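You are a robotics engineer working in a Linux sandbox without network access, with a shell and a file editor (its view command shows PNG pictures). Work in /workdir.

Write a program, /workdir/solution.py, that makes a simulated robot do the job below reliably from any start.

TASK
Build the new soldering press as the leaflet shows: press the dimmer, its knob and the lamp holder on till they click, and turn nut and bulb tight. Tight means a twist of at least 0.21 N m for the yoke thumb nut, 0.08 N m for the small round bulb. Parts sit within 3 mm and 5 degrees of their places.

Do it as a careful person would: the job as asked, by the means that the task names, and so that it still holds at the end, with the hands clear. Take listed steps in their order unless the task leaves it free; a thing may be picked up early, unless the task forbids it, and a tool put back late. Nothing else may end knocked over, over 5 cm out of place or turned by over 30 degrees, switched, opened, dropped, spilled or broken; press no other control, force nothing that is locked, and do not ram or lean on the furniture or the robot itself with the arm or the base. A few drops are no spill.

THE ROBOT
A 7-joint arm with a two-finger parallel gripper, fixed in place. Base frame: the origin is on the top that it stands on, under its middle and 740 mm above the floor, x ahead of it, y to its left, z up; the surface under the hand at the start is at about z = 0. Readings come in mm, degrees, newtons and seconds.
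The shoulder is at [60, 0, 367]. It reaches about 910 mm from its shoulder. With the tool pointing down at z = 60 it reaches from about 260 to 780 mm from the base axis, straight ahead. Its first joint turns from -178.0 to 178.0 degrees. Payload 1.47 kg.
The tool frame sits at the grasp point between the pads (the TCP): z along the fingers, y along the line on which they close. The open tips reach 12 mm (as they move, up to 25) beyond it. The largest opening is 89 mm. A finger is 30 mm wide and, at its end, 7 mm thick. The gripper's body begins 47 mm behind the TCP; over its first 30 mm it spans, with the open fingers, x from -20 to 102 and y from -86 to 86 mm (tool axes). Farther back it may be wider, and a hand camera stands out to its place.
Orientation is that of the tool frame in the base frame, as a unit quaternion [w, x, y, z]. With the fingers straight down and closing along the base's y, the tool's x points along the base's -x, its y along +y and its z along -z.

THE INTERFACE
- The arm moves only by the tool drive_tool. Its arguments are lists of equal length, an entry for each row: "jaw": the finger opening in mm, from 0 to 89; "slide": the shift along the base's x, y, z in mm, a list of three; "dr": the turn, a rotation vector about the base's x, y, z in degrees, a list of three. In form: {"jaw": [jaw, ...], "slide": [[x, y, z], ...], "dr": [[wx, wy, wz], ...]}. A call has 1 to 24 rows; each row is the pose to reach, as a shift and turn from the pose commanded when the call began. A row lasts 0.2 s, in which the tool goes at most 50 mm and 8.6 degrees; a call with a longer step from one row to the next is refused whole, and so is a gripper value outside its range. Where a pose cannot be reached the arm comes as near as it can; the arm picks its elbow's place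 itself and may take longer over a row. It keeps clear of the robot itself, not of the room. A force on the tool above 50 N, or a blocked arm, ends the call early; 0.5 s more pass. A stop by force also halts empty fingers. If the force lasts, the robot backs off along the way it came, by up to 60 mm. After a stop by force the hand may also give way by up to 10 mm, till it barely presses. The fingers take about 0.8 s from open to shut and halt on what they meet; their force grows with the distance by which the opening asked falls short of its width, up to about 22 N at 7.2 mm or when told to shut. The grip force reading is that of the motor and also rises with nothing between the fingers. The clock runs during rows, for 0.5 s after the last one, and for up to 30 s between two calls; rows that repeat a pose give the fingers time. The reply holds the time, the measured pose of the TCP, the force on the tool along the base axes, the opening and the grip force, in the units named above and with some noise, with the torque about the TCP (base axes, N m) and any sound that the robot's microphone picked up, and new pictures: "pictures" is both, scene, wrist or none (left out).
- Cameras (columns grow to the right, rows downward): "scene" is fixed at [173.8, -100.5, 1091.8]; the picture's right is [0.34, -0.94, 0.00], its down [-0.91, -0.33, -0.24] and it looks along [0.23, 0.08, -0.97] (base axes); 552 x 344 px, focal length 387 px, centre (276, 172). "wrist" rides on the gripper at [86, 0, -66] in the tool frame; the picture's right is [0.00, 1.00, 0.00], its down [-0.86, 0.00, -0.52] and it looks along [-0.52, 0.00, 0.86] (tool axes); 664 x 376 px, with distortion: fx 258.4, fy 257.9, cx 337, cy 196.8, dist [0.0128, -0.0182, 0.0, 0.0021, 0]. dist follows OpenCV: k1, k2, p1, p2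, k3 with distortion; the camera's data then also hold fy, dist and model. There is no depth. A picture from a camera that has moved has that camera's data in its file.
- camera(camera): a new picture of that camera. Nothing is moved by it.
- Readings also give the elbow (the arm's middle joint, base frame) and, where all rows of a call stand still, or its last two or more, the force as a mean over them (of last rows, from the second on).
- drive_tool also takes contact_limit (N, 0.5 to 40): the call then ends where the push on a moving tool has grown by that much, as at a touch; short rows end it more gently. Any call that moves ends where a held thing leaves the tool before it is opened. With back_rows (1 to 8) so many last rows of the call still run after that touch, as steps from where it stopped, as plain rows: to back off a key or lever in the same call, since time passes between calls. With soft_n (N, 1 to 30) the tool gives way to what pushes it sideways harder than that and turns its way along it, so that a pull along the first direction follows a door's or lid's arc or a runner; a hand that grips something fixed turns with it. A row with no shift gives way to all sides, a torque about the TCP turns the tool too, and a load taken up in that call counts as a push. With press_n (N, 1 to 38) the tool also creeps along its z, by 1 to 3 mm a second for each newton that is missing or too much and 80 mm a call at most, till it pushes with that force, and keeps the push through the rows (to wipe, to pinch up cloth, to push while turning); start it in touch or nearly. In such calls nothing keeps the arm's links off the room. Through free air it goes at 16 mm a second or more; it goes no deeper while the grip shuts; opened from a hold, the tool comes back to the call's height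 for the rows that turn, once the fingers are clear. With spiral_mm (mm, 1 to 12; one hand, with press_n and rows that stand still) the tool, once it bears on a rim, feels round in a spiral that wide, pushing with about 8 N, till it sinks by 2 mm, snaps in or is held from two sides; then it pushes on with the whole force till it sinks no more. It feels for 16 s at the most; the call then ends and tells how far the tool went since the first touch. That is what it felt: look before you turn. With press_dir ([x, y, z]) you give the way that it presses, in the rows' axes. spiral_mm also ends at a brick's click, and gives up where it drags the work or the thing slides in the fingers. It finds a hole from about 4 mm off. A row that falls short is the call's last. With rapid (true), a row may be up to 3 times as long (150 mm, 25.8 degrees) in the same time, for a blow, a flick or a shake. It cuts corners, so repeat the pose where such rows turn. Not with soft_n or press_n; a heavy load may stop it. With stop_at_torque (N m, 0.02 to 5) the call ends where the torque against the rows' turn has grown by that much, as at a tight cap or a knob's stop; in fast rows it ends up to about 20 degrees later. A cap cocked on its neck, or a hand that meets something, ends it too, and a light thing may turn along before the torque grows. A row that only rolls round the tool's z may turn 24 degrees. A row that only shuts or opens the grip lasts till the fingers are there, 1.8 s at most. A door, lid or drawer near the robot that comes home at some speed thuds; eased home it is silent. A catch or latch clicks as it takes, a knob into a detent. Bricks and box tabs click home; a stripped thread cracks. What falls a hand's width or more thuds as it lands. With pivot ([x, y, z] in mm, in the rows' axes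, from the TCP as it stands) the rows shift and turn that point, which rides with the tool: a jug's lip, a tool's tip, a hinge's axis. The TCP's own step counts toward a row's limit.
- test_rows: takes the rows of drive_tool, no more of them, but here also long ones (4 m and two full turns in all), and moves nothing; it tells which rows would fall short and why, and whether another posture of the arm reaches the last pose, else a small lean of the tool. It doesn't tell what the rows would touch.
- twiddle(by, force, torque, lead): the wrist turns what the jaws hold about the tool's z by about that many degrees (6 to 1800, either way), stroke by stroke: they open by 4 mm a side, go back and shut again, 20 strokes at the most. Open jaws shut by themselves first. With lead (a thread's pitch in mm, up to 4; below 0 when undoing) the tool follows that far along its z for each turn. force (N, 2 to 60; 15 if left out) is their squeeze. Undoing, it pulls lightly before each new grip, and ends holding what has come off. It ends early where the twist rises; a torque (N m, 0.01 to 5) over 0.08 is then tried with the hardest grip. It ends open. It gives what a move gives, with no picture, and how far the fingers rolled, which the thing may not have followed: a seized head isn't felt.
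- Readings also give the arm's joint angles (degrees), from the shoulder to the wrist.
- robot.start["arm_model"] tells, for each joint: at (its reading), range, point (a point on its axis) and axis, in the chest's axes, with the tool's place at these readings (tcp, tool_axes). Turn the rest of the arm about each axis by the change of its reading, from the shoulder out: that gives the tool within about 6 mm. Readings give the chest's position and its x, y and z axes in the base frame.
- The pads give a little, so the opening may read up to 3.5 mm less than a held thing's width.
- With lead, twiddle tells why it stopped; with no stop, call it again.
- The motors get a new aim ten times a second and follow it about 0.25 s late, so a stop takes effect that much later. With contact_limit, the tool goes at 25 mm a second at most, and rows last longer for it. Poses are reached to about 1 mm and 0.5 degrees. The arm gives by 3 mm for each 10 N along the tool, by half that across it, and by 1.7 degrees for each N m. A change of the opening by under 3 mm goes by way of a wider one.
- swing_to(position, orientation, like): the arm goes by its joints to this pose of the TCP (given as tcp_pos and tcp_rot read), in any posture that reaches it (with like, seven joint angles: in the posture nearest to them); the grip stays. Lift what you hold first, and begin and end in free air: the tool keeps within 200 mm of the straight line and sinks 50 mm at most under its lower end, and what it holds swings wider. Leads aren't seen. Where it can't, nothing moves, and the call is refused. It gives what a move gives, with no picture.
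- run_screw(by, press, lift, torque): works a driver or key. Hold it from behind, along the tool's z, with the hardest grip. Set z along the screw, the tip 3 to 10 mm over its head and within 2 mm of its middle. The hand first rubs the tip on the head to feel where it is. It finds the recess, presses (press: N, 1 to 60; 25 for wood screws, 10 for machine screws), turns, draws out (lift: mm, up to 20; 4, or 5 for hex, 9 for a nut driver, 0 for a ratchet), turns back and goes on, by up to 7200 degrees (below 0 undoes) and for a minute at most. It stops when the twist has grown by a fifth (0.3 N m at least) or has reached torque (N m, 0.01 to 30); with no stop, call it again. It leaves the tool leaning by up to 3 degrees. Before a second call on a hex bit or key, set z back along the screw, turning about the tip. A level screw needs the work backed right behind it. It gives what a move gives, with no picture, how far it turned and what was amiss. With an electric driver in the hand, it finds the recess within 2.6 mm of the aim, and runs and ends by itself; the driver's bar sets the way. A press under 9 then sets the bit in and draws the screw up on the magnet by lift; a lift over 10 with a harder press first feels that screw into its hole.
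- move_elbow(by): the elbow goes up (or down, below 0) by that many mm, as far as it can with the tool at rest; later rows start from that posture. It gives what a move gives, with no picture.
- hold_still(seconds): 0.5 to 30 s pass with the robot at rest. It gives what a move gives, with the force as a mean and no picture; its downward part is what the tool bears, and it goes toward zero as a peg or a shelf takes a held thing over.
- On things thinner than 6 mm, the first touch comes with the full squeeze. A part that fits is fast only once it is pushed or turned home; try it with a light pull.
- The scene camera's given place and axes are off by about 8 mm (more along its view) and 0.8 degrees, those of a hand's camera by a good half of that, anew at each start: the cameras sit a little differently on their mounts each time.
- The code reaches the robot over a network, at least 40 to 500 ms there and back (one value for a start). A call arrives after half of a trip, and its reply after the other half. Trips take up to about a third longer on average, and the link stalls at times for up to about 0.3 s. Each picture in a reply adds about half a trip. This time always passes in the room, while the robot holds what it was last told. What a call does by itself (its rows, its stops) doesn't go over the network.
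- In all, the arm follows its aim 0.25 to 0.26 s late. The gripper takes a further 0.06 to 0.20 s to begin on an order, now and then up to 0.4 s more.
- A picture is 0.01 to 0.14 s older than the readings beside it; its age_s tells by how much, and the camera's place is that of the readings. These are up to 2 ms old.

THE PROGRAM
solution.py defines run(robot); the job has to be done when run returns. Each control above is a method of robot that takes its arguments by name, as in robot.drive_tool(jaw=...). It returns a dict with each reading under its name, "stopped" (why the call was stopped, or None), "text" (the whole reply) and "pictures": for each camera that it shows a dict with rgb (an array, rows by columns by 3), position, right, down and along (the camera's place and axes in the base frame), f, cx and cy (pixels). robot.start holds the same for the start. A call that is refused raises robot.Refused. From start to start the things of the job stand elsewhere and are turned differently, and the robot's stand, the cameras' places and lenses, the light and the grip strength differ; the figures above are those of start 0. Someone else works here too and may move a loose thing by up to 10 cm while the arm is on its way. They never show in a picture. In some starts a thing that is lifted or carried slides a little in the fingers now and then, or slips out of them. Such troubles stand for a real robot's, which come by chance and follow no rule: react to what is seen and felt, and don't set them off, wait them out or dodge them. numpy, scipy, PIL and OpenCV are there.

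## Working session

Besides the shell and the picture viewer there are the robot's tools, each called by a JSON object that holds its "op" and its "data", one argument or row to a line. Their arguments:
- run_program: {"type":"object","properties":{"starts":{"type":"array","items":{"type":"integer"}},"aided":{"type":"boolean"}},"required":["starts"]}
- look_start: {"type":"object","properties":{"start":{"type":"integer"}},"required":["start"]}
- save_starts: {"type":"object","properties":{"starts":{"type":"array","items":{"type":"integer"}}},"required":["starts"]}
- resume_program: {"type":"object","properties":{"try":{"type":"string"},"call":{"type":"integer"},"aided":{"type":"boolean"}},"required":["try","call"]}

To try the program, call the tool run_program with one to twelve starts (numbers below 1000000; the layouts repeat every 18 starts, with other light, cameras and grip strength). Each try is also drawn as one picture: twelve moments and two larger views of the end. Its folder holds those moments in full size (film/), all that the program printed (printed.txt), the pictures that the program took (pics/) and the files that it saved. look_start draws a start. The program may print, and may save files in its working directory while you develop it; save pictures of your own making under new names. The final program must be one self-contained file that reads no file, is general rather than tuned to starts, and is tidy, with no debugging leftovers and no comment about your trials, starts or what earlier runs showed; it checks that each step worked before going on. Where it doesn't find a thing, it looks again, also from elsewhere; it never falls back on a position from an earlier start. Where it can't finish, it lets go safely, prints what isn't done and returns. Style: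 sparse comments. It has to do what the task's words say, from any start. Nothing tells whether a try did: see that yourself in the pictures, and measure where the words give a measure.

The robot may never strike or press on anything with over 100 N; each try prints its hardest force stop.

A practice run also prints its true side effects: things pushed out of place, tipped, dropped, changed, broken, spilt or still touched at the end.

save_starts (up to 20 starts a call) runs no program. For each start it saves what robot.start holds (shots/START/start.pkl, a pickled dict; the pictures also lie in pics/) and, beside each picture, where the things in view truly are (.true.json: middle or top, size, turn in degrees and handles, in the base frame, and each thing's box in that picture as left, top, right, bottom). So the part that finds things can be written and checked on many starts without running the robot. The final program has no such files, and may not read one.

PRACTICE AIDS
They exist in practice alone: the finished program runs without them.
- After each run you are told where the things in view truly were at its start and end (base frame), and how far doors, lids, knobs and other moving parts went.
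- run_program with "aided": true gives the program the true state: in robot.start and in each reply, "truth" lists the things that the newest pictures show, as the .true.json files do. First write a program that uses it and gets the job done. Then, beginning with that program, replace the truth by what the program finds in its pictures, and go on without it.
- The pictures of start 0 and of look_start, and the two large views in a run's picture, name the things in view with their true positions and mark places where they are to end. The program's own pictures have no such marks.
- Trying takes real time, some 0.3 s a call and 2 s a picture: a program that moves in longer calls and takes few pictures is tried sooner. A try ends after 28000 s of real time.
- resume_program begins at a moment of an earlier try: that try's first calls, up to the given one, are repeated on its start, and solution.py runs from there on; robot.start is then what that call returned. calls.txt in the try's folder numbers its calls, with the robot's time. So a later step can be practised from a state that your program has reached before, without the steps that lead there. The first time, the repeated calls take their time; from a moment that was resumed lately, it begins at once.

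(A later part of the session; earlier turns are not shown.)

```bash
cd /workdir && cat src/10_geometry.py src/20_shapes.py src/30_parts.py
```

```text
"""Builds the soldering press. Lengths are in mm, angles in degrees, poses are 4 x 4 matrices."""
from functools import cached_property
from itertools import product

import cv2
import numpy as np
from scipy.spatial.transform import Rotation

X, Y, Z = np.eye(3)


def unit(v):
    v = np.asarray(v, float)
    return v / np.maximum(np.linalg.norm(v, axis=-1, keepdims=True), 1e-9)


def shift(*v):
    T = np.eye(4)
    T[:3, 3] = np.ravel(v)
    return T


def turn(axis, angle=1.0):
    T = np.eye(4)
    T[:3, :3] = cv2.Rodrigues(np.radians(np.asarray(axis, float) * angle))[0]
    return T


def frame(x, y, z, origin=(0, 0, 0)):
    T = shift(origin)
    T[:3, :3] = np.array([x, y, z]).T
    return T


def inv(T):
    out = np.eye(4)
    out[:3, :3] = T[:3, :3].T
    out[:3, 3] = -T[:3, :3].T @ T[:3, 3]
    return out


def apply(T, points):
    return np.asarray(points, float) @ T[:3, :3].T + T[:3, 3]


def rotvec(T):
    return Rotation.from_matrix(T[..., :3, :3]).as_rotvec(degrees=True)


def about(point, T):
    return shift(point) @ T @ shift(-np.asarray(point, float))


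def gap(A, B):
    """Distance and angle between two poses."""
    return np.linalg.norm(A[:3, 3] - B[:3, 3]), np.linalg.norm(rotvec(A @ inv(B)))


def blend(A, B, share):
    T = turn(rotvec(B @ inv(A)), share) @ A
    T[:3, 3] = A[:3, 3] + share * (B[:3, 3] - A[:3, 3])
    return T


def line(A, B, step=20.0, angle=5.0):
    d, a = gap(A, B)
    n = max(1, int(np.ceil(max(d / step, a / angle))))
    return [blend(A, B, (i + 1) / n) for i in range(n)]


def angle_between(a, b):
    return np.degrees(np.arccos(np.clip(unit(a) @ unit(b), -1, 1)))


def swing_onto(a, b):
    """The least turn that takes direction a to direction b."""
    axis = np.cross(a, b)
    if np.linalg.norm(axis) < 1e-9:
        axis = np.cross(a, X if abs(a[0]) < 0.9 else Y)
    return turn(unit(axis), angle_between(a, b))


def heading(T):
    return np.degrees(np.arctan2(T[1, 0], T[0, 0]))


def compass(angle):
    return np.array([np.cos(np.radians(angle)), np.sin(np.radians(angle)), 0.0])


# ---------------------------------------------------------------- shapes

CORNERS = np.array([(x, y, z) for x in (-1, 1) for y in (-1, 1) for z in (-1, 1)])


def block(x, y, z):
    low, high = np.array([x, y, z], float).T
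    return shift((low + high) / 2), (high - low) / 2, False


def post(r, z, x=0.0, y=0.0):
    return shift(x, y, sum(z) / 2), np.array([r, r, (z[1] - z[0]) / 2]), True


def moved(T, blocks, grow=0.0):
    return [(T @ B, half + grow, is_round) for B, half, is_round in blocks]


class Shape:
    """Edges and outlines to look for in pictures, and the blocks that make up the body."""

    def __init__(self, pitch=2.5):
        self.pitch = pitch
        self.creases = np.zeros((0, 12))  # point, direction, normals of the two faces
        self.flanks = np.zeros((0, 6))  # axis x, y, height, radius, normal's radial and axial part
        self.domes = []
        self.blocks = []
        self.holes = []
        self.coats = {}

    def steps(self, length, least=1):
        n = max(least, int(length / self.pitch + 0.37))
        return (np.arange(n)[:, None] + 0.5) / n

    def crease(self, *columns):
        self.creases = np.vstack([self.creases, np.hstack(np.broadcast_arrays(*columns))])

    def edge(self, a, b, one, other):
        a, b = np.array(a, float), np.array(b, float)
        self.crease(a + self.steps(np.linalg.norm(b - a)) * (b - a), unit(b - a), one, other)

    def ring(self, r, z, x=0.0, y=0.0, one=(0, 1), other=(0, 1)):
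        a = 2 * np.pi * self.steps(2 * np.pi * r, 12)
        out = np.cos(a) * X + np.sin(a) * Y
        self.crease(r * out + (x, y, z), np.cross(Z, out), one[0] * out + one[1] * Z, other[0] * out + other[1] * Z)
        return self

    def bore(self, r, z, x=0.0, y=0.0, ends=(0, 1)):
        self.holes.append(post(r, z, x, y))
        for end in ends:
            self.ring(r, z[end], x, y, (0, 2 * end - 1), (0, 2 * end - 1))
        return self

    def paint(self, colour):
        """Gives this colour to the blocks that have none yet."""
        for i in range(len(self.blocks)):
            self.coats.setdefault(i, colour)
        return self

    @cached_property
    def bounds(self):
        points = np.vstack([self.creases[:, :3]] + [apply(T, CORNERS * half) for T, half, _ in self.blocks])
        return np.array([points.min(0), points.max(0)])

    @property
    def middle(self):
        return self.bounds.mean(0)

    @cached_property
    def balls(self):
        """Spheres that roughly fill the body."""
        found = []
        for T, half, is_round in self.blocks:
            r = half[0] if is_round and half[2] > half[0] else min(half.min(), 8)
            axes = [np.linspace(r - h, h - r, int(np.ceil(2 * (h - r) / max(r, 6))) + 1) for h in half]
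            p = np.stack(np.meshgrid(*axes), -1).reshape(-1, 3)
            if is_round:
                p[:, :2] *= np.minimum(1, (half[0] - r) / (np.hypot(p[:, :1], p[:, 1:2]) + 1e-9))
            found.append(np.column_stack([apply(T, p), np.full(len(p), r)]))
        return np.vstack(found)

    @cached_property
    def spots(self):
        """Points on the painted faces: place, normal, colour."""
        rng, found = np.random.default_rng(0), [np.zeros((0, 9))]
        for i, colour in self.coats.items():
            T, half, is_round = self.blocks[i]
            areas = np.array([half[1] * half[2], half[0] * half[2], half[0] * half[1]])
            n = int(8 * areas.sum() / self.pitch ** 2 / 3) + 1
            normal = np.eye(3)[rng.choice(3, n, p=areas / areas.sum())] * rng.choice((-1, 1), (n, 1))
            p = np.where(normal, normal * half, rng.uniform(-1, 1, (n, 3)) * np.maximum(half - 1.5, 0))
            if is_round:
                out, side = unit(rng.normal(size=(n, 3)) * (1, 1, 0)), normal[:, 2:] == 0
                p = out * np.where(side, half[0], (half[0] - 1.5) * np.sqrt(rng.random((n, 1)))) + p * Z
                normal = np.where(side, out, normal)
            p = apply(T, p)
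            others = self.blocks[:i] + self.blocks[i + 1:] + self.holes
            free = clearance(np.column_stack([p + normal, np.zeros(n)])[:, None], others) > 0.9
            found.append(np.hstack([p, normal @ T[:3, :3].T, np.tile(colour, (n, 1))])[free])
        return np.vstack(found)

    def prism(self, corners, z, foot=True):
        corners = np.column_stack([corners, np.zeros(len(corners))])
        sides = unit(np.cross(np.roll(corners, -1, 0) - corners, Z))
        for i, a in enumerate(corners):
            b = corners[(i + 1) % len(corners)]
            self.edge(a + z[1] * Z, b + z[1] * Z, sides[i], Z)
            if foot:
                self.edge(a + z[0] * Z, b + z[0] * Z, sides[i], -Z)
                self.edge(a + z[0] * Z, a + z[1] * Z, sides[i], sides[i - 1])
        return self

    def box(self, x, y, z, foot=True):
        self.blocks.append(block(x, y, z))
        return self.prism([(x[0], y[0]), (x[1], y[0]), (x[1], y[1]), (x[0], y[1])], z, foot)

    def tee(self, half_bar, half_depth, half_stem, stem_end, height):
        a, b, c = half_bar, half_depth, half_stem
        side = np.sign(stem_end)
        corners = side * np.array([(-a, -b), (a, -b), (a, b), (c, b), (c, abs(stem_end)), (-c, abs(stem_end)),
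                                   (-c, b), (-a, b)])
        self.blocks += [block((-a, a), (-b, b), (0, height)), block((-c, c), sorted((0, stem_end)), (0, height))]
        return self.prism(corners, (0, height))

    def lathe(self, profile, x=0.0, y=0.0, rims=None):
        """A round body from (radius, height) pairs, bottom to top. Its sharp bends, or those named, are edges."""
        p = np.array([(0, profile[0][1])] + list(profile) + [(0, profile[-1][1])], float)
        along = np.diff(p, axis=0)
        normal = unit(along[:, ::-1] * (1, -1))
        for i in range(len(along)):
            if (i and normal[i] @ normal[i - 1] < 0.8) if rims is None else i in rims:
                self.ring(p[i, 0], p[i, 1], x, y, normal[i - 1], normal[i])
            if along[i, 1] > 0:
                spots = p[i] + self.steps(np.linalg.norm(along[i])) * along[i]
                self.flanks = np.vstack([self.flanks] + [(x, y, z, r, *normal[i]) for r, z in spots])
                self.blocks.append(post(min(p[i:i + 2, 0]), p[i:i + 2, 1], x, y))
        return self

    def dome(self, r, z, lowest):
        self.domes.append((r, z, lowest))
        self.blocks += [post(0.8 * r, (z - 0.6 * r, z + 0.6 * r)), post(0.98 * r, (z - 0.2 * r, z + 0.2 * r))]
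        return self

    def add(self, other, T):
        creases = np.hstack([apply(T, other.creases[:, :3])] +
                            [other.creases[:, k:k + 3] @ T[:3, :3].T for k in (3, 6, 9)])
        self.creases = np.vstack([self.creases, creases])
        self.flanks = np.vstack([self.flanks, np.hstack([apply(T, other.flanks[:, :3]), other.flanks[:, 3:]])])
        self.blocks += moved(T, other.blocks)
        return self

    def contour(self, eye):
        """Points on the edges, the directions across them, and which face the eye."""
        c = self.creases
        sight = unit(eye - c[:, :3])
        facing = np.column_stack([(c[:, 6:9] * sight).sum(1), (c[:, 9:] * sight).sum(1)])
        points, across = [c[:, :3]], [unit(np.cross(c[:, 3:6], sight))]
        shown = [(facing.max(1) > 0.08) & (np.abs((c[:, 3:6] * sight).sum(1)) < 0.95)]
        f = self.flanks
        d = eye - f[:, :3]
        cos = (f[:, 3] - f[:, 5] * d[:, 2] / f[:, 4]) / np.maximum(np.hypot(d[:, 0], d[:, 1]), 1e-6)
        for side in (-1, 1):
            a = (np.arctan2(d[:, 1], d[:, 0]) + side * np.arccos(np.clip(cos, -1, 1)))[:, None]
            out = np.cos(a) * X + np.sin(a) * Y
            points.append(f[:, :3] + f[:, 3:4] * out)
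            across.append(f[:, 4:5] * out + f[:, 5:] * Z)
            shown.append((np.abs(cos) < 0.95) & (np.abs(unit(d)[:, 2]) < 0.975))
        for r, z, lowest in self.domes:
            d = eye - z * Z
            lean = r / np.linalg.norm(d)
            a = 2 * np.pi * self.steps(2 * np.pi * r)
            out = apply(swing_onto(Z, d), np.sqrt(1 - lean ** 2) * (np.cos(a) * X + np.sin(a) * Y) + lean * Z)
            points.append(z * Z + r * out)
            across.append(out)
            shown.append(points[-1][:, 2] > lowest)
        return np.vstack(points), np.vstack(across), np.concatenate(shown)


def hidden(points, eye, blocks):
    """Which points have a block between them and the eye."""
    if not blocks or not len(points):
        return np.zeros(len(points), bool)
    T, half, is_round = (np.array(column) for column in zip(*blocks))
    middle = points.mean(0)
    sight = unit(eye - middle)
    offset = T[:, :3, 3] - middle
    off_line = np.linalg.norm(offset - np.maximum(offset @ sight, 0)[:, None] * sight, axis=1)
    near = off_line < np.linalg.norm(half, axis=1) + np.linalg.norm(points - middle, axis=1).max()
    T, half, is_round = T[near], half[near][:, None], is_round[near]
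    p = (points - T[:, None, :3, 3]) @ T[:, :3, :3]
    d = (eye - T[:, None, :3, 3]) @ T[:, :3, :3] - p + 1e-7
    a, b = (-half - p) / d, (half - p) / d
    enter, leave = np.minimum(a, b).max(2), np.maximum(a, b).min(2)
    p, d, r = p[is_round, :, :2], d[is_round, :, :2], half[is_round, :, 0]
    dd, pd = (d * d).sum(2), (p * d).sum(2)
    root = np.sqrt(np.maximum(pd * pd - dd * ((p * p).sum(2) - r * r), 0))
    enter[is_round] = np.maximum(enter[is_round], (-pd - root) / dd)
    leave[is_round] = np.minimum(leave[is_round], (-pd + root) / dd)
    return (np.maximum(enter, 0) + 1e-4 < np.minimum(leave, 1)).any(0)


# ---------------------------------------------------------------- the kit

YELLOW, STEEL, ALLOY, BRASS = (210, 170, 90), (100, 98, 95), (190, 188, 180), (165, 132, 50)
BRICK, RED, ORANGE, BROWN = (159, 84, 59), (188, 58, 50), (225, 143, 40), (85, 58, 48)
CREAM, WHITE, GREEN, PINE = (225, 214, 193), (226, 219, 206), (85, 154, 97), (215, 165, 107)
PLATE = 20.4


class Thing:
    """Something on the bench. Its place is kept in the frame of what carries it."""

    def __init__(self, name, shape):
        self.name, self.shape = name, shape
        self.parent = self.local = None

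    @property
    def pose(self):
        return self.local if self.parent is None else self.parent.pose @ self.local

    @pose.setter
    def pose(self, T):
        self.put(T, self.parent)

    def put(self, T, parent=None):
        self.parent, self.local = parent, T if parent is None else inv(parent.pose) @ T

    @property
    def middle(self):
        return apply(self.pose, self.shape.middle)

    @property
    def blocks(self):
        return [] if self.local is None else moved(self.pose, self.shape.blocks)


class Part(Thing):
    """turns: how many ways round it looks the same, 0 if it is round. lies: the tilts it can come to rest in.

    grips: closing axis, width, middle and half size of the faces that the pads may touch.
    """

    def __init__(self, name, shape, turns, lies, grips):
        super().__init__(name, shape)
        self.turns, self.grips = turns, grips
        self.spins = np.array([turn(Z, a) for a in range(0, 360, 360 // (turns or 24))])
        self.rests = [self.resting(axis, angle) for axis, angle in [(X, 0)] + lies]
        self.score = 0.0

    def resting(self, axis, angle):
        T = turn(axis, angle)
        heights = list(apply(T, self.shape.creases[:, :3])[:, 2]) + [T[2, 2] * z - r for r, z, _ in self.shape.domes]
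        return shift(*-apply(T, self.shape.middle)[:2], -min(heights)) @ T

    def levelled(self, T):
        """The pose without the slight tilt of a fit; a round part that lies has its x level."""
        z = T[:3, 2]
        if z[2] > 0.995 and self.shape.bounds[1, 2] < 100:
            return about(apply(T, self.shape.middle), swing_onto(z, Z)) @ T
        if not self.turns and abs(z[2]) < 0.995:
            x = unit(np.cross(Z, z))
            return frame(x, np.cross(z, x), z, T[:3, 3])
        return T

    def yaws(self, rest, step):
        upright = abs(rest[2, 2]) > 0.999
        return [0] if upright and not self.turns else np.arange(0, 360 / (self.turns if upright else 1), step)


def base_shape():
    s = Shape(3).box((-110, 110), (-75, 75), (0, PLATE), foot=False).paint(YELLOW)
    for x in (-42, 42):
        s.lathe([(16.7, PLATE), (16.7, 23.5), (10.6, 23.5), (10.6, 56)], x, 12).bore(5.7, (20, 56), x, 12, [1])
    for x, y, a, b, top in ((0, -36, 20.5, 15.5, 27.5), (-80, -34, 15.5, 27.5, 26.3)):
        corners = np.array([(-1, -1), (1, -1), (1, 1), (-1, 1)])
        s.prism(corners * (a + 3, b + 3) + (x, y), (PLATE, top)).prism(corners[::-1] * (a, b) + (x, y), (PLATE, top))
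        for k in (-1, 1):
            s.blocks += [block(sorted((x + k * a, x + k * (a + 3))), (y - b - 3, y + b + 3), (20, top)),
                         block((x - a, x + a), sorted((y + k * b, y + k * (b + 3))), (20, top))]
    s.lathe([(18.6, PLATE), (18.6, 31.6)], 82, -36).bore(8.4, (20, 31.6), 82, -36, [1])
    return s.box((-24.7, 24.7), (43.3, 70.7), (PLATE, 200)).lathe([(3.8, 200), (3.8, 230)], 0, 57)


def stand_shape():
    return Shape(3).box((-52, 52), (-130, 130), (0, 30)).lathe([(12, 30), (12, 130)], 0, 100)


def rack_shape():
    return Shape(3).box((-27, 27), (-100, 100), (0, 28)).ring(12.3, 28, 0, -70).ring(8.3, 28).ring(13.3, 28, 0, 70)


def leaflet_shape():
    s, normal = Shape(6), unit((0, -268, 145))
    corners = np.array([(-210.5, 0, 0), (210.5, 0, 0), (210.5, 145, 268), (-210.5, 145, 268)])
    for a, b in zip(corners, np.roll(corners, -1, 0)):
        s.edge(a, b, normal, normal)
    s.blocks = (moved(turn(X, 61.6), [block((-210, 210), (2, 305), (-8, -0.5))])
                + moved(shift(0, 192, 0) @ turn(X, 105), [block((-210, 210), (0, 230), (0, 40))])
                + [block((-210, 210), (8, 192), (0, 3))])
    return s


def kit():
    anvil = Shape(2).box((-19.6, 19.6), (-14.6, 14.6), (0, 30)).paint(STEEL)
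    nest = Shape(2).box((-20, -6.5), (-13, 13), (0, 12)).box((6.5, 20), (-13, 13), (0, 12))
    nest.blocks.append(block((-20, 20), (-13, 13), (0, 9.7)))
    carriage = Shape(3).tee(58, 14, 22, -70, 34).bore(12.3, (0, 34), 0, -48).paint(PINE)
    yoke = Shape(3).tee(56, 13, 16, 60, 12).bore(4.6, (0, 12), 0, 45).paint(ALLOY)
    for k in (-1, 1):
        anvil.lathe([(2.5, 30), (2.5, 36), (1.3, 38)], 14 * k)
        nest.bore(2.8, (0, 12), 14 * k).paint(BRICK)
        nest.edge((-6.5, 13 * k, 9.7), (6.5, 13 * k, 9.7), k * Y, Z)
        nest.edge((-6.5, 13 * k, 0), (6.5, 13 * k, 0), k * Y, -Z)
        carriage.bore(6.3, (0, 34), 42 * k)
        yoke.bore(4.5, (0, 12), 42 * k)
    dimmer = Shape(2).box((-15, 15), (-27, 27), (0, 20)).paint(CREAM)
    dimmer.box((-10.7, 10.7), (14.5, 24.6), (20, 27.7)).paint(GREEN).lathe([(3, 20), (3, 32)], 0, -11)
    knob = Shape(2).lathe([(11, 0), (11, 16.6), (9.4, 18)]).bore(3.2, (0, 12), ends=[0]).paint(RED)
    holder = Shape(2).lathe([(7, 0), (7, 10.4)]).paint(BRASS)
    holder.lathe([(17.5, 10.4), (17.5, 42)]).bore(13.4, (20, 42), ends=[1]).paint(BROWN)
    bulb = Shape(2).lathe([(10, 0), (12.5, 6), (12.5, 19), (14.6, 21), (16.2, 26), (17.4, 32), (19.5, 38)], rims=[1])
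    bulb.dome(22.3, 51.3, 38).paint(WHITE)
    rod = Shape(3).lathe([(6, 0), (6, 180), (4, 180), (4, 193), (2, 197)])
    spacer = Shape(2).lathe([(10.4, 0), (10.4, 26)]).bore(6.5, (0, 26)).paint(WHITE)
    spring = Shape(2).lathe([(9.5, 0), (9.5, 40)]).bore(7.3, (0, 40))
    nut = Shape(2).lathe([(8, 0), (8, 5), (14.8, 5), (14.8, 16)]).bore(4.4, (0, 16)).paint(BRASS)
    guard = Shape(2).lathe([(11.7, 0), (11.7, 21), (20, 21), (20, 32)]).bore(8.5, (0, 32)).paint(ORANGE)
    iron = Shape(3).lathe([(8, 0), (8, 94), (13, 94), (13, 155), (10.5, 194), (6.5, 194), (6.5, 204)])

    def barrel(width, low, high):
        return [(X, width, (0, 0, (low + high) / 2), (0, 0, (high - low) / 2))]

    def brick(x, y, z):
        return [(X, x, (0, 0, z / 2), (0, y / 2, z / 2)), (Y, y, (0, 0, z / 2), (x / 2, 0, z / 2))]

    def tee(stem, bar, middle, reach, z):
        return [(X, stem, (0, middle, z / 2), (0, reach, z / 2))] + [
            (Y, bar, (x, 0, z / 2), (16, 0, z / 2)) for x in (-40, 40)]

    side, over = (X, 90), (X, 180)
    parts = [Part('anvil', anvil, 2, [side, (Y, 90), (X, 152)], brick(40, 30, 30)),
             Part('nest', nest, 2, [side, (Y, 90), over], brick(40, 26, 12)),
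             Part('dimmer', dimmer, 1, [(Y, 90), (Y, -90), side, (X, -90), (Y, 146), (Y, -146)], brick(30, 54, 20)),
             Part('knob', knob, 0, [side, over], barrel(22, 0, 16.6)),
             Part('holder', holder, 0, [side, over, (X, 45)], barrel(36, 11, 42)),
             Part('bulb', bulb, 0, [(X, 78)], barrel(44.6, 51.3, 51.3)),
             Part('carriage', carriage, 1, [(X, -90)], tee(44, 28, -42, 27, 34)),
             Part('yoke', yoke, 1, [side], tee(32, 26, 37, 23, 12)),
             Part('nut', nut, 0, [side], barrel(29.8, 5, 16)),
             Part('guard', guard, 0, [(X, 69), side, over], barrel(40, 21, 32)),
             Part('iron', iron, 0, [side], barrel(26, 100, 160))]
    for k in ('left', 'right'):
        parts += [Part(k + ' rod', rod, 0, [side], barrel(12, 90, 180)),
                  Part(k + ' spacer', spacer, 0, [side], barrel(20.8, 0, 26)),
                  Part(k + ' spring', spring, 0, [side], barrel(19, 0, 40))]
    return {part.name: part for part in parts}


STAND_PLACES = {'left rod': (-28, 25, 4), 'right rod': (28, 25, 4), 'left spring': (-28, -40, 30),
                'right spring': (28, -40, 30), 'left spacer': (-28, -100, 30), 'right spacer': (28, -100, 30),
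                'iron': (0, 100, 36)}
RACK_PLACES = {'guard': (0, -70, 8), 'holder': (0, 0, 17.6), 'bulb': (0, 70, 8)}


class Step:
    """The part's seat on what carries it, and how deep it goes in. A thread has a pitch and a torque."""

    def __init__(self, part, parent, seat, depth, click=False, slides=False, thread=None):
        self.part, self.parent, self.seat, self.depth = part, parent, shift(seat), depth
        self.click, self.slides, self.thread = click, slides, thread


STEPS = [Step('anvil', 'base', (0, -36, PLATE), 7),
         Step('nest', 'anvil', (0, 0, 30), 8),
         Step('dimmer', 'base', (-80, -34, PLATE), 6, click=True),
         Step('knob', 'dimmer', (0, -11, 20), 12, click=True),
         Step('holder', 'base', (82, -36, 21.2), 10.4, click=True),
         Step('bulb', 'holder', (0, 0, 21), 21, thread=(3.6, 0.12)),
         Step('left rod', 'base', (-42, 12, PLATE), 36),
         Step('right rod', 'base', (42, 12, PLATE), 36),
         Step('left spacer', 'left rod', (0, 0, 35.6), 161.4, slides=True),
         Step('right spacer', 'right rod', (0, 0, 35.6), 161.4, slides=True),
         Step('left spring', 'left rod', (0, 0, 61.6), 135.4, slides=True),
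         Step('right spring', 'right rod', (0, 0, 61.6), 135.4, slides=True),
         Step('carriage', 'base', (0, 12, 122), 95.4),
         Step('yoke', 'base', (0, 12, 200), 30),
         Step('nut', 'base', (0, 57, 212), 18, thread=(1.25, 0.3)),
         Step('guard', 'carriage', (0, -48, 13), 21),
         Step('iron', 'guard', (0, 0, -62), 94)]
```

```bash
cd /workdir && cat src/40_kinematics.py src/45_fitting.py src/47_search.py
```

```text
# ---------------------------------------------------------------- the arm's shape

SHOULDER = np.array([60.0, 0, 367])
LINKS = {2: (52.5, 0, 293), 3: (-77.5, 0, 342.5), 5: (-76, 0, 246.8)}
JOINT_LOW = np.array([-170, -110, -170, 32, -170, -88, -168.0])
JOINT_HIGH = np.array([170, 112, 170, 176, 170, 170, 168.0])
ROBOT = [block((-140, 140), (-132, 220), (66, 102)), post(115, (0, 70)), post(70, (100, 430), 60, 0),
         post(45, (100, 1400), -102, 170)]
CAMERA = frame(Y, unit([-0.856, 0, -0.517]), unit([-0.517, 0, 0.856]), (86, 0, -66))


def chain(q):
    """Joint frames, joint places and tool poses for rows of joint angles."""
    q = np.radians(np.atleast_2d(q))
    n = len(q)
    R, p = np.tile(np.eye(3), (n, 1, 1)), np.tile(SHOULDER, (n, 1))
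    frames, places = [], []
    for i in range(7):
        a, b = (2, 0) if i % 2 else (0, 1)
        c, s = np.cos(q[:, i, None]), np.sin(q[:, i, None])
        R, old = R.copy(), R
        R[:, :, a] = c * old[:, :, a] + s * old[:, :, b]
        R[:, :, b] = c * old[:, :, b] - s * old[:, :, a]
        frames.append(R)
        places.append(p)
        if i in LINKS:
            p = p + R @ np.array(LINKS[i], float)
    tool = np.tile(np.eye(4), (n, 1, 1))
    tool[:, :3, :3], tool[:, :3, 3] = R * [-1, -1, 1], p
    return frames, places, tool


def first_guess(T):
    z = T[:, :3, 2]
    w = T[:, :3, 3] - 246.8 * z - SHOULDER
    out = unit(w * [1, 1, 0])
    side = np.cross(Z, out)
    x6 = unit(np.cross(side, z))
    w = w + 76 * x6
    a, b = 297.7, 351.2
    d = np.clip(np.linalg.norm(w, axis=1), 100, 640)
    bend = np.arccos((d * d - a * a - b * b) / (2 * a * b))
    lean = np.arctan2((w * out).sum(1), w[:, 2]) - np.arctan2(b * np.sin(bend), a + b * np.cos(bend))
    q = np.zeros((len(T), 7))
    q[:, 0] = np.degrees(np.arctan2(out[:, 1], out[:, 0]))
    q[:, 1] = np.degrees(lean) - 10.2
    q[:, 3] = np.degrees(bend) + 22.9
    q[:, 5] = np.degrees(np.arctan2((z * out).sum(1), z[:, 2])) % 360 - q[:, 1] - q[:, 3]
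    x7 = -T[:, :3, 0]
    q[:, 6] = np.degrees(np.arctan2((x7 * np.cross(z, x6)).sum(1), (x7 * x6).sum(1)))
    return q


def solve(T, seed=None, rounds=16):
    """Joint angles with the elbow up for each pose, and how much room is left to the joints' limits."""
    T = np.asarray(T).reshape(-1, 4, 4)
    q = first_guess(T) if seed is None else np.broadcast_to(seed, (len(T), 7)).copy()
    for k in range(rounds + 1):
        frames, places, tool = chain(q)
        e = np.hstack([(T[:, :3, 3] - tool[:, :3, 3]) / 300,
                       0.5 * np.cross(tool[:, :3, :3], T[:, :3, :3], axis=1).sum(2)])
        if k == rounds:
            break
        axes = np.stack([R[:, :, 1 if i % 2 else 2] for i, R in enumerate(frames)], 1)
        arms = tool[:, None, :3, 3] - np.stack(places, 1)
        J = np.concatenate([np.cross(axes, arms) / 300, axes], 2)
        pull = -np.radians(q) * [0, 0, 0.4, 0, 0.12, 0, 0] * (k < rounds - 4)
        rest = e - np.einsum('nij,ni->nj', J, pull)
        step = pull + (J @ np.linalg.solve(J.transpose(0, 2, 1) @ J + 4e-4 * np.eye(6), rest[..., None]))[..., 0]
        q = q + np.degrees(step) / np.maximum(1, np.abs(step).max(1, keepdims=True) / 0.4)
    room = np.minimum(q - JOINT_LOW, JOINT_HIGH - q).min(1)
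    facing = (tool[:, :3, :3] * T[:, :3, :3]).sum((1, 2)) > 2.9
    return q, np.where((np.abs(e).max(1) < 0.004) & facing, room, -99.0)


def tip_reach(opening):
    return np.interp(opening, [0, 10, 20, 35, 50, 70, 89], [24.8, 25.3, 25.3, 24.7, 22.9, 18.8, 12.4])


def balls(xs, ys, zs, r):
    return [(x, y, z, r) for x in xs for y in ys for z in zs]


def hand_balls(opening):
    """Spheres that fill the fingers and the hand, in tool axes."""
    y, z = opening / 2, tip_reach(opening)
    finger = (balls((-12, -6, 0, 6, 12), [y + 3.5], (z - 3.2, z - 9, z - 15), 3.7)
              + balls((-15, 15), (y + 1, y + 6), [z - 0.5], 0.5)
              + balls((-10, 0, 10), [y + 6.5], (z - 22, z - 30, z - 38), 7)
              + balls((-7, 7), [y + 13], [z - 50], 11)
              + balls((-4, 4), [y + 21], [z - 67], 13)
              + balls([0], [np.interp(opening, [0, 89], [43, 74])], [np.interp(opening, [0, 89], [-58, -80])], 14))
    finger = np.array(finger)
    body = (balls((-10, 10), (-36, -18, 0, 18, 36), [-61], 15)
            + balls([0], (-24, 0, 24), [-84], 28) + balls([0], (-18, 18), [-115], 34)
            + balls([0], [0], (-150, -180), 46) + balls([0], (-42, 42), [-172], 14)
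            + balls([-44], (-8, 8), (-95, -112, -130), 15)
            + [(90, 0, -78, 23), (66, 0, -104, 11), (48, 0, -118, 12)])
    return np.vstack([finger, finger * [1, -1, 1, 1], body])


def arm_balls(q):
    """Spheres along the forearm and the wrist, for rows of joint angles."""
    frames, places, _ = chain(q)
    spots = [(3, (0, 0, 0), 62), (3, (-60, 0, 50), 56), (3, (-77, 0, 110), 52), (3, (-77, 0, 160), 52),
             (4, (0, 0, -130), 58), (4, (0, 0, -70), 66), (4, (0, 45, 0), 46), (4, (0, -45, 0), 46),
             (5, (0, 0, 0), 50), (5, (-76, 0, 0), 50), (5, (-76, 0, 45), 46), (5, (-38, 0, 20), 48)]
    return np.stack([np.column_stack([places[j] + frames[j] @ np.array(p, float), np.full(len(places[j]), r)])
                     for j, p, r in spots], 1)


def placed(T, spheres):
    """The spheres as seen from outside, for each of the poses."""
    T = np.asarray(T).reshape(-1, 4, 4)
    centres = spheres[:, :3] @ T[:, :3, :3].transpose(0, 2, 1) + T[:, None, :3, 3]
    return np.concatenate([centres, np.broadcast_to(spheres[:, 3:], centres.shape[:2] + (1,))], 2)


def clearance(spheres, blocks):
    """Least distance of each set of spheres from the blocks: (pose, half sizes, round or not)."""
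    best = np.full(len(spheres), 60.0)
    if not len(spheres):
        return best
    flat = spheres.reshape(-1, 4).astype(np.float32)
    owner = np.repeat(np.arange(len(spheres)), spheres.shape[1])
    low, high = (flat[:, :3] - flat[:, 3:] - 25).T.copy(), (flat[:, :3] + flat[:, 3:] + 25).T.copy()
    for T, half, is_round in blocks:
        span = np.abs(T[:3, :3]) @ half
        a, b = T[:3, 3] - span, T[:3, 3] + span
        near = np.flatnonzero((low[2] < b[2]) & (low[0] < b[0]) & (high[0] > a[0])
                              & (low[1] < b[1]) & (high[1] > a[1]))
        if not len(near):
            continue
        d = np.abs((flat[near, :3] - T[:3, 3]) @ T[:3, :3])
        d = np.column_stack([np.hypot(d[:, 0], d[:, 1]), d[:, 2]]) - half[1:] if is_round else d - half
        dist = np.linalg.norm(np.maximum(d, 0), axis=1) + np.minimum(d.max(1), 0) - flat[near, 3]
        np.minimum.at(best, owner[near], dist)
    return best


def camera_pose(target, direction, distance, roll=0.0):
    """Tool pose whose camera sees the target in the middle; at roll 0 the picture's top is away from the robot."""
    along = unit(direction)
    out = unit((np.asarray(target) - SHOULDER) * [1, 1, 0])
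    right = unit(np.cross(along, apply(turn(Z, roll), out)))
    return frame(right, np.cross(along, right), along, target - distance * along) @ inv(CAMERA)


# ---------------------------------------------------------------- fitting shapes to pictures

def finger_blocks(opening):
    y, z = opening / 2, tip_reach(opening)
    one = [((-16.5, 16.5), (y - 0.6, y + 8), (z - 18, z + 1.2)), ((-17, 17), (y - 0.6, y + 15), (z - 45, z - 15)),
           ((-20, 20), (y - 1, y + 26), (z - 60, z - 38)), ((-20, 20), (y - 6, y + 44), (z - 100, z - 54))]
    return [block(x, sorted(side * np.array(ys)), zs) for x, ys, zs in one for side in (-1, 1)]


def likeness(rgb, colour):
    """How well pixels match a colour, from 0 to 1, whatever the shade or the glare."""
    def hue(c):
        r, g, b = np.moveaxis(np.log(c + 25), -1, 0)
        return (r - g) / 0.085, (b - g) / 0.13, (r + g) / 0.6

    seen = hue(np.asarray(rgb, np.float32))
    misses = [sum((a - b) ** 2 for a, b in zip(seen, hue(np.hypot(colour, glare, dtype=np.float32))))
              for glare in (0, 45, 75)]
    return np.exp(-0.5 * np.min(misses, 0))


class Lens:
    """Corrections to a camera's given place and to its colours."""

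    def __init__(self):
        self.mount, self.gain = np.eye(4), np.ones(3, np.float32)


class View:
    def __init__(self, picture, lens, tool=None, opening=89.0):
        self.rgb = picture['rgb']
        self.given = frame(picture['right'], picture['down'], picture['along'], picture['position'])
        self.lens = lens
        self.focus = np.array([picture['f'], picture.get('fy', picture['f'])])
        self.centre = np.array([picture['cx'], picture['cy']]) - 0.5
        self.dist = picture.get('dist', np.zeros(5))
        self.size = np.array(self.rgb.shape[1::-1])
        self.tool = tool
        self.fingers = [] if tool is None else moved(tool, finger_blocks(opening))
        self.tone = cv2.GaussianBlur(np.sqrt(self.rgb.astype(np.float32) + 6) * 16, (0, 0), 0.6)

    @property
    def camera(self):
        return self.given @ self.lens.mount

    @property
    def eye(self):
        return self.camera[:3, 3]

    def project(self, points):
        p = apply(inv(self.camera), points)
        depth = np.maximum(p[..., 2], 1)
        x, y = np.clip(p[..., 0] / depth, -2, 2), np.clip(p[..., 1] / depth, -2, 2)
        k1, k2, p1, p2, k3 = self.dist
        r2 = x * x + y * y
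        s = np.minimum(r2, 2.6)
        g = 1 + s * (k1 + s * (k2 + s * k3))
        bent = np.stack([x * g + 2 * p1 * x * y + p2 * (r2 + 2 * x * x),
                         y * g + 2 * p2 * x * y + p1 * (r2 + 2 * y * y)], -1)
        return self.centre + self.focus * bent

    def inside(self, pixels, margin=3):
        return ((pixels > margin) & (pixels < self.size - 1 - margin)).all(-1)

    def sample(self, image, pixels):
        return cv2.remap(image, pixels.astype(np.float32), None, cv2.INTER_LINEAR, borderMode=cv2.BORDER_REPLICATE)

    def on_plane(self, pixels, height):
        flat = (np.asarray(pixels, float) - self.centre) / self.focus
        rays = np.concatenate([flat, np.ones(flat.shape[:-1] + (1,))], -1) @ self.camera[:3, :3].T
        return self.eye + rays * (height - self.eye[2]) / np.minimum(rays[..., 2:], -1e-3)

    def open_sight(self, screens):
        """1 where neither the fingers nor the screens are in the picture."""
        mask = np.ones(self.rgb.shape[:2], np.float32)
        for T, half, _ in self.fingers + list(screens):
            corners = apply(T, CORNERS * half)
            ahead = apply(inv(self.camera), corners)[:, 2] > 5
            if ahead.sum() > 2:
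                cv2.fillConvexPoly(mask, cv2.convexHull(self.project(corners[ahead]).astype(np.int32)), 0)
        return mask

    def visible(self, shape, T, screens=()):
        points, across, shown = shape.contour(apply(inv(T), self.eye))
        points, across = apply(T, points), across @ T[:3, :3].T
        shown &= self.inside(self.project(points))
        own = moved(T, shape.blocks, -0.25)
        shown[shown] = ~hidden(points[shown], self.eye, own + self.fingers + list(screens))
        return points[shown], across[shown], shown

    def colours(self, shape, T, screens=()):
        """The colours seen on the shape's upward faces, and those it is painted with."""
        points, normals = apply(T, shape.spots[:, :3]), shape.spots[:, 3:6] @ T[:3, :3].T
        shown = (normals[:, 2] > 0.5) & ((normals * unit(self.eye - points)).sum(1) > 0.35)
        shown &= self.inside(self.project(points))
        shown[shown] = ~hidden((points + normals)[shown], self.eye,
                               moved(T, shape.blocks) + self.fingers + list(screens))
        columns, rows = np.round(self.project(points[shown])).astype(int).T
        return self.rgb[rows, columns] * self.lens.gain, shape.spots[shown, 6:]

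    def edges_near(self, points, across, reach):
        """Offsets (px) and strengths of the edges found across each point, and how the offset moves with it."""
        pixels = self.project(points)
        slope = np.stack([self.project(points + 0.1 * e) - pixels for e in np.eye(3)], 2) * 10
        along = unit(np.einsum('nij,nj->ni', slope, np.cross(across, unit(self.eye - points))))
        normal = along[:, ::-1] * (1, -1)
        offsets = np.arange(-reach - 1.5, reach + 1.6, 0.5)
        track = pixels[:, None] + offsets[:, None] * normal[:, None]
        left, middle, right = (self.sample(self.tone, track + s * along[:, None]) for s in (-1.2, 0, 1.2))
        mean = (left + middle + right) / 3
        step = np.linalg.norm(mean[:, 2:] - mean[:, :-2], axis=2)
        sideways = np.linalg.norm(left - right, axis=2)[:, 1:-1] / 2.4
        a, b, c = step[:, :-2], step[:, 1:-1], step[:, 2:]
        peak = (b >= a) & (b > c)
        where = offsets[2:-2] + 0.25 * (a - c) / np.minimum(a - 2 * b + c, -1e-6) * peak
        clean = np.maximum(b - 2 * sideways[:, 1:-1], 0)
        strength = peak * clean ** 2 / (clean ** 2 + 25) * (0.5 + 0.5 * b / (step.max(1, keepdims=True) + 1e-6))
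        return where, strength, np.einsum('ni,nij->nj', normal, slope)


def pulls(where, strength, offset, width):
    """Each point's distance to its likeliest edge, and the trust in it."""
    miss = where - offset[:, None]
    weight = strength * np.exp(-0.5 * (miss / width) ** 2)
    total = weight.sum(1)
    return (weight * miss).sum(1) / (total + 1e-9), weight.max(1) * np.minimum(total / (total + 0.02), 1)


class Fit:
    def __init__(self, pose, support, count, spread):
        self.pose, self.support, self.count, self.spread = pose, support, count, spread


def fit(shape, start, views, slack, screens=(), axes=np.eye(4), pivot=None, widths=(4, 2, 1, 0.6)):
    """The pose near the start at which the shape's edges lie on the pictures' edges.

    slack holds the expected errors of the start: three shifts and three turns along the given axes.
    """
    pivot = apply(start, shape.creases[:, :3].mean(0)) if pivot is None else pivot
    basis = np.kron(np.eye(2), axes[:3, :3]) * np.multiply(slack, [1, 1, 1] + [np.pi / 180] * 3)
    x, T = np.zeros(6), start
    for width in widths:
        rows, found = [], []
        for view in views:
            points, across, _ = view.visible(shape, T, screens)
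            if len(points) > 3:
                where, strength, slope = view.edges_near(points, across, np.ceil(2.2 * width))
                rows.append(np.hstack([slope, np.cross(points - pivot - basis[:3] @ x, slope)]) @ basis)
                found.append((where, strength))
        if not rows:
            return Fit(start, 0.0, 0, np.array(slack, float))
        J, dx = np.vstack(rows), np.zeros(6)
        where, strength = (np.vstack(column) for column in zip(*found))
        for _ in range(6):
            miss, trust = pulls(where, strength, J @ dx, width)
            W = J.T * trust / (0.6 + 0.35 * width) ** 2
            H = W @ J + np.eye(6)
            dx = dx + np.linalg.solve(H, W @ miss - x - dx)
        x = x + dx
        twist = basis @ x
        T = shift(twist[:3]) @ about(pivot, turn(np.degrees(twist[3:]))) @ start
    trust = pulls(where, strength, J @ dx, 0.8)[1]
    return Fit(T, trust.mean(), len(trust), np.sqrt(np.diag(np.linalg.inv(H))) * slack)


def colour_match(shape, T, views, screens=()):
    seen, painted = (np.vstack(column) for column in zip(*(view.colours(shape, T, screens) for view in views)))
    shares = [(likeness(seen[mine], colour).mean(), np.sqrt(mine.sum())) for colour in np.unique(painted, axis=0)
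              for mine in [(painted == colour).all(1)]]
    return np.average([a for a, _ in shares], weights=[b for _, b in shares]) if shares else 0.5


def calibrate(things, views, lens, widths):
    """Fits the camera's mount together with the places of things that stand on the bench."""
    poses = [T for _, T in things]
    slack = np.array([5, 5, 10, 0.015, 0.015, 0.015] + [30, 30, 0.5, 0.2] * len(things))
    x = np.zeros(len(slack))
    for width in widths:
        rows, found = [], []
        for view in views:
            for k, ((shape, _), T) in enumerate(zip(things, poses)):
                others = sum((moved(P, s.blocks) for (s, _), P in zip(things, poses) if P is not T), [])
                points, across, _ = view.visible(shape, T, others)
                if len(points) > 3:
                    where, strength, slope = view.edges_near(points, across, np.ceil(2.2 * width))
                    R = view.camera[:3, :3]
                    J = np.zeros((len(points), len(slack)))
                    J[:, :6] = -np.hstack([slope @ R, np.cross(points - view.eye, slope) @ R])
                    J[:, 6 + 4 * k:10 + 4 * k] = np.column_stack([slope, np.cross(points - T[:3, 3], slope)[:, 2]])
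                    rows.append(J * slack)
                    found.append((where, strength))
        J, dx = np.vstack(rows), np.zeros(len(slack))
        where, strength = (np.vstack(column) for column in zip(*found))
        for _ in range(6):
            miss, trust = pulls(where, strength, J @ dx, width)
            W = J.T * trust / (0.6 + 0.35 * width) ** 2
            dx = dx + np.linalg.solve(W @ J + np.eye(len(slack)), W @ miss - x - dx)
        x, step = x + dx, dx * slack
        lens.mount = lens.mount @ shift(step[:3]) @ turn(np.degrees(step[3:6]))
        poses = [shift(s[:3]) @ T @ turn(Z, np.degrees(s[3])) for s, T in zip(step[6:].reshape(-1, 4), poses)]
    return poses, pulls(where, strength, J @ dx, 0.8)[1].mean()


# ---------------------------------------------------------------- searching the bench

def thinned(rows, count):
    return rows[np.linspace(0, len(rows) - 1, min(len(rows), count)).astype(int)]


class Chart:
    """The edges and colours that several views show, laid flat at any height over a stretch of the bench."""
    MARGIN = 70

    def __init__(self, views, T, half, cell=2.0, screens=(), rise=4.0):
        self.views, self.T, self.step = views, T, np.array([cell, cell, rise])
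        xs, ys = (np.arange(-h, h + 0.1, cell) for h in half)
        self.grid = np.stack(np.broadcast_arrays(xs, ys[:, None], 0.0), -1)
        self.images = [np.dstack([cv2.GaussianBlur(view.tone, (0, 0), 0.4 * cell * view.focus[0] / view.eye[2]),
                                  view.open_sight(screens)]) for view in views]
        self.maps = {}

    def lay(self, level):
        points = apply(self.T, self.grid + level * self.step * Z).astype(np.float32)
        sums, total = np.zeros(points.shape[:2] + (5,), np.float32), 1e-4
        for view, image in zip(self.views, self.images):
            flat = cv2.remap(image, view.project(points).astype(np.float32), None, cv2.INTER_LINEAR)
            sight = view.eye.astype(np.float32) - points
            weight = cv2.erode(flat[..., 3], None) * (sight[..., 2] ** 2 / (sight * sight).sum(2)) ** 2
            gx, gy = (cv2.Sobel(flat[..., :3], -1, i, 1 - i, scale=1 / 8) for i in (1, 0))
            a, b = (gx * gx - gy * gy).sum(2), 2 * (gx * gy).sum(2)
            size = np.hypot(a, b) + 40
            rgb = np.maximum((flat[..., :3] / 16) ** 2 - 6, 0) * view.lens.gain
            sums += np.dstack([a / size, b / size, rgb]) * weight[..., None]
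            total = total + weight
        self.maps[level, 'rgb'] = sums[..., 2:] / total[..., None]
        for k in (0, 1):
            self.maps[level, k] = np.pad(sums[..., k] / (total + 0.15), self.MARGIN)

    def map(self, level, key):
        """Edges by twice their bearing (key 0 and 1), or the likeness to a colour."""
        if (level, 'rgb') not in self.maps:
            self.lay(level)
        if (level, key) not in self.maps:
            self.maps[level, key] = np.pad(likeness(self.maps[level, 'rgb'], key), self.MARGIN)
        return self.maps[level, key]

    def search(self, shape, rest, yaws, count=4, apart=12.0):
        """The poses in which the shape, seen from above, fits best."""
        h, w = self.grid.shape[:2]
        best, which = np.full((h, w), -1, np.float32), np.zeros((h, w))
        eye = apply(inv(rest), 1e5 * Z)
        points, across, shown = shape.contour(eye)
        shown[shown] = ~hidden(points[shown], eye, moved(np.eye(4), shape.blocks, -0.25))
        edges = thinned(np.hstack([points, across])[shown], 120)
        spots = shape.spots[shape.spots[:, 3:6] @ rest[2, :3] > 0.5]
        spots = thinned(spots[~hidden(spots[:, :3] + spots[:, 3:6], eye, shape.blocks)], 24)
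        for yaw in yaws:
            T = turn(Z, yaw) @ rest
            normals = edges[:, 3:] @ T[:3, :3].T
            twice = 2 * np.arctan2(normals[:, 1], normals[:, 0])
            keys = [0] * len(edges) + [1] * len(edges) + [tuple(colour) for colour in spots[:, 6:]]
            shares = np.concatenate([np.cos(twice) / len(edges), np.sin(twice) / len(edges),
                                     np.full(len(spots), 0.5 / max(len(spots), 1))])
            cells = np.round(apply(T, np.vstack([edges[:, :3], edges[:, :3], spots[:, :3]])) / self.step).astype(int)
            score = np.zeros((h, w), np.float32)
            for (i, j, level), key, share in zip(cells + (self.MARGIN, self.MARGIN, 0), keys, shares):
                cv2.scaleAdd(self.map(level, key)[j:j + h, i:i + w], share, score, score)
            which[score > best] = yaw
            np.maximum(best, score, best)
        found = []
        for _ in range(count):
            j, i = np.unravel_index(best.argmax(), best.shape)
            found.append((best[j, i], self.T @ shift(self.grid[j, i]) @ turn(Z, which[j, i]) @ rest))
            cv2.circle(best, (int(i), int(j)), int(apart / self.step[0]), -1, -1)
        return found
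```

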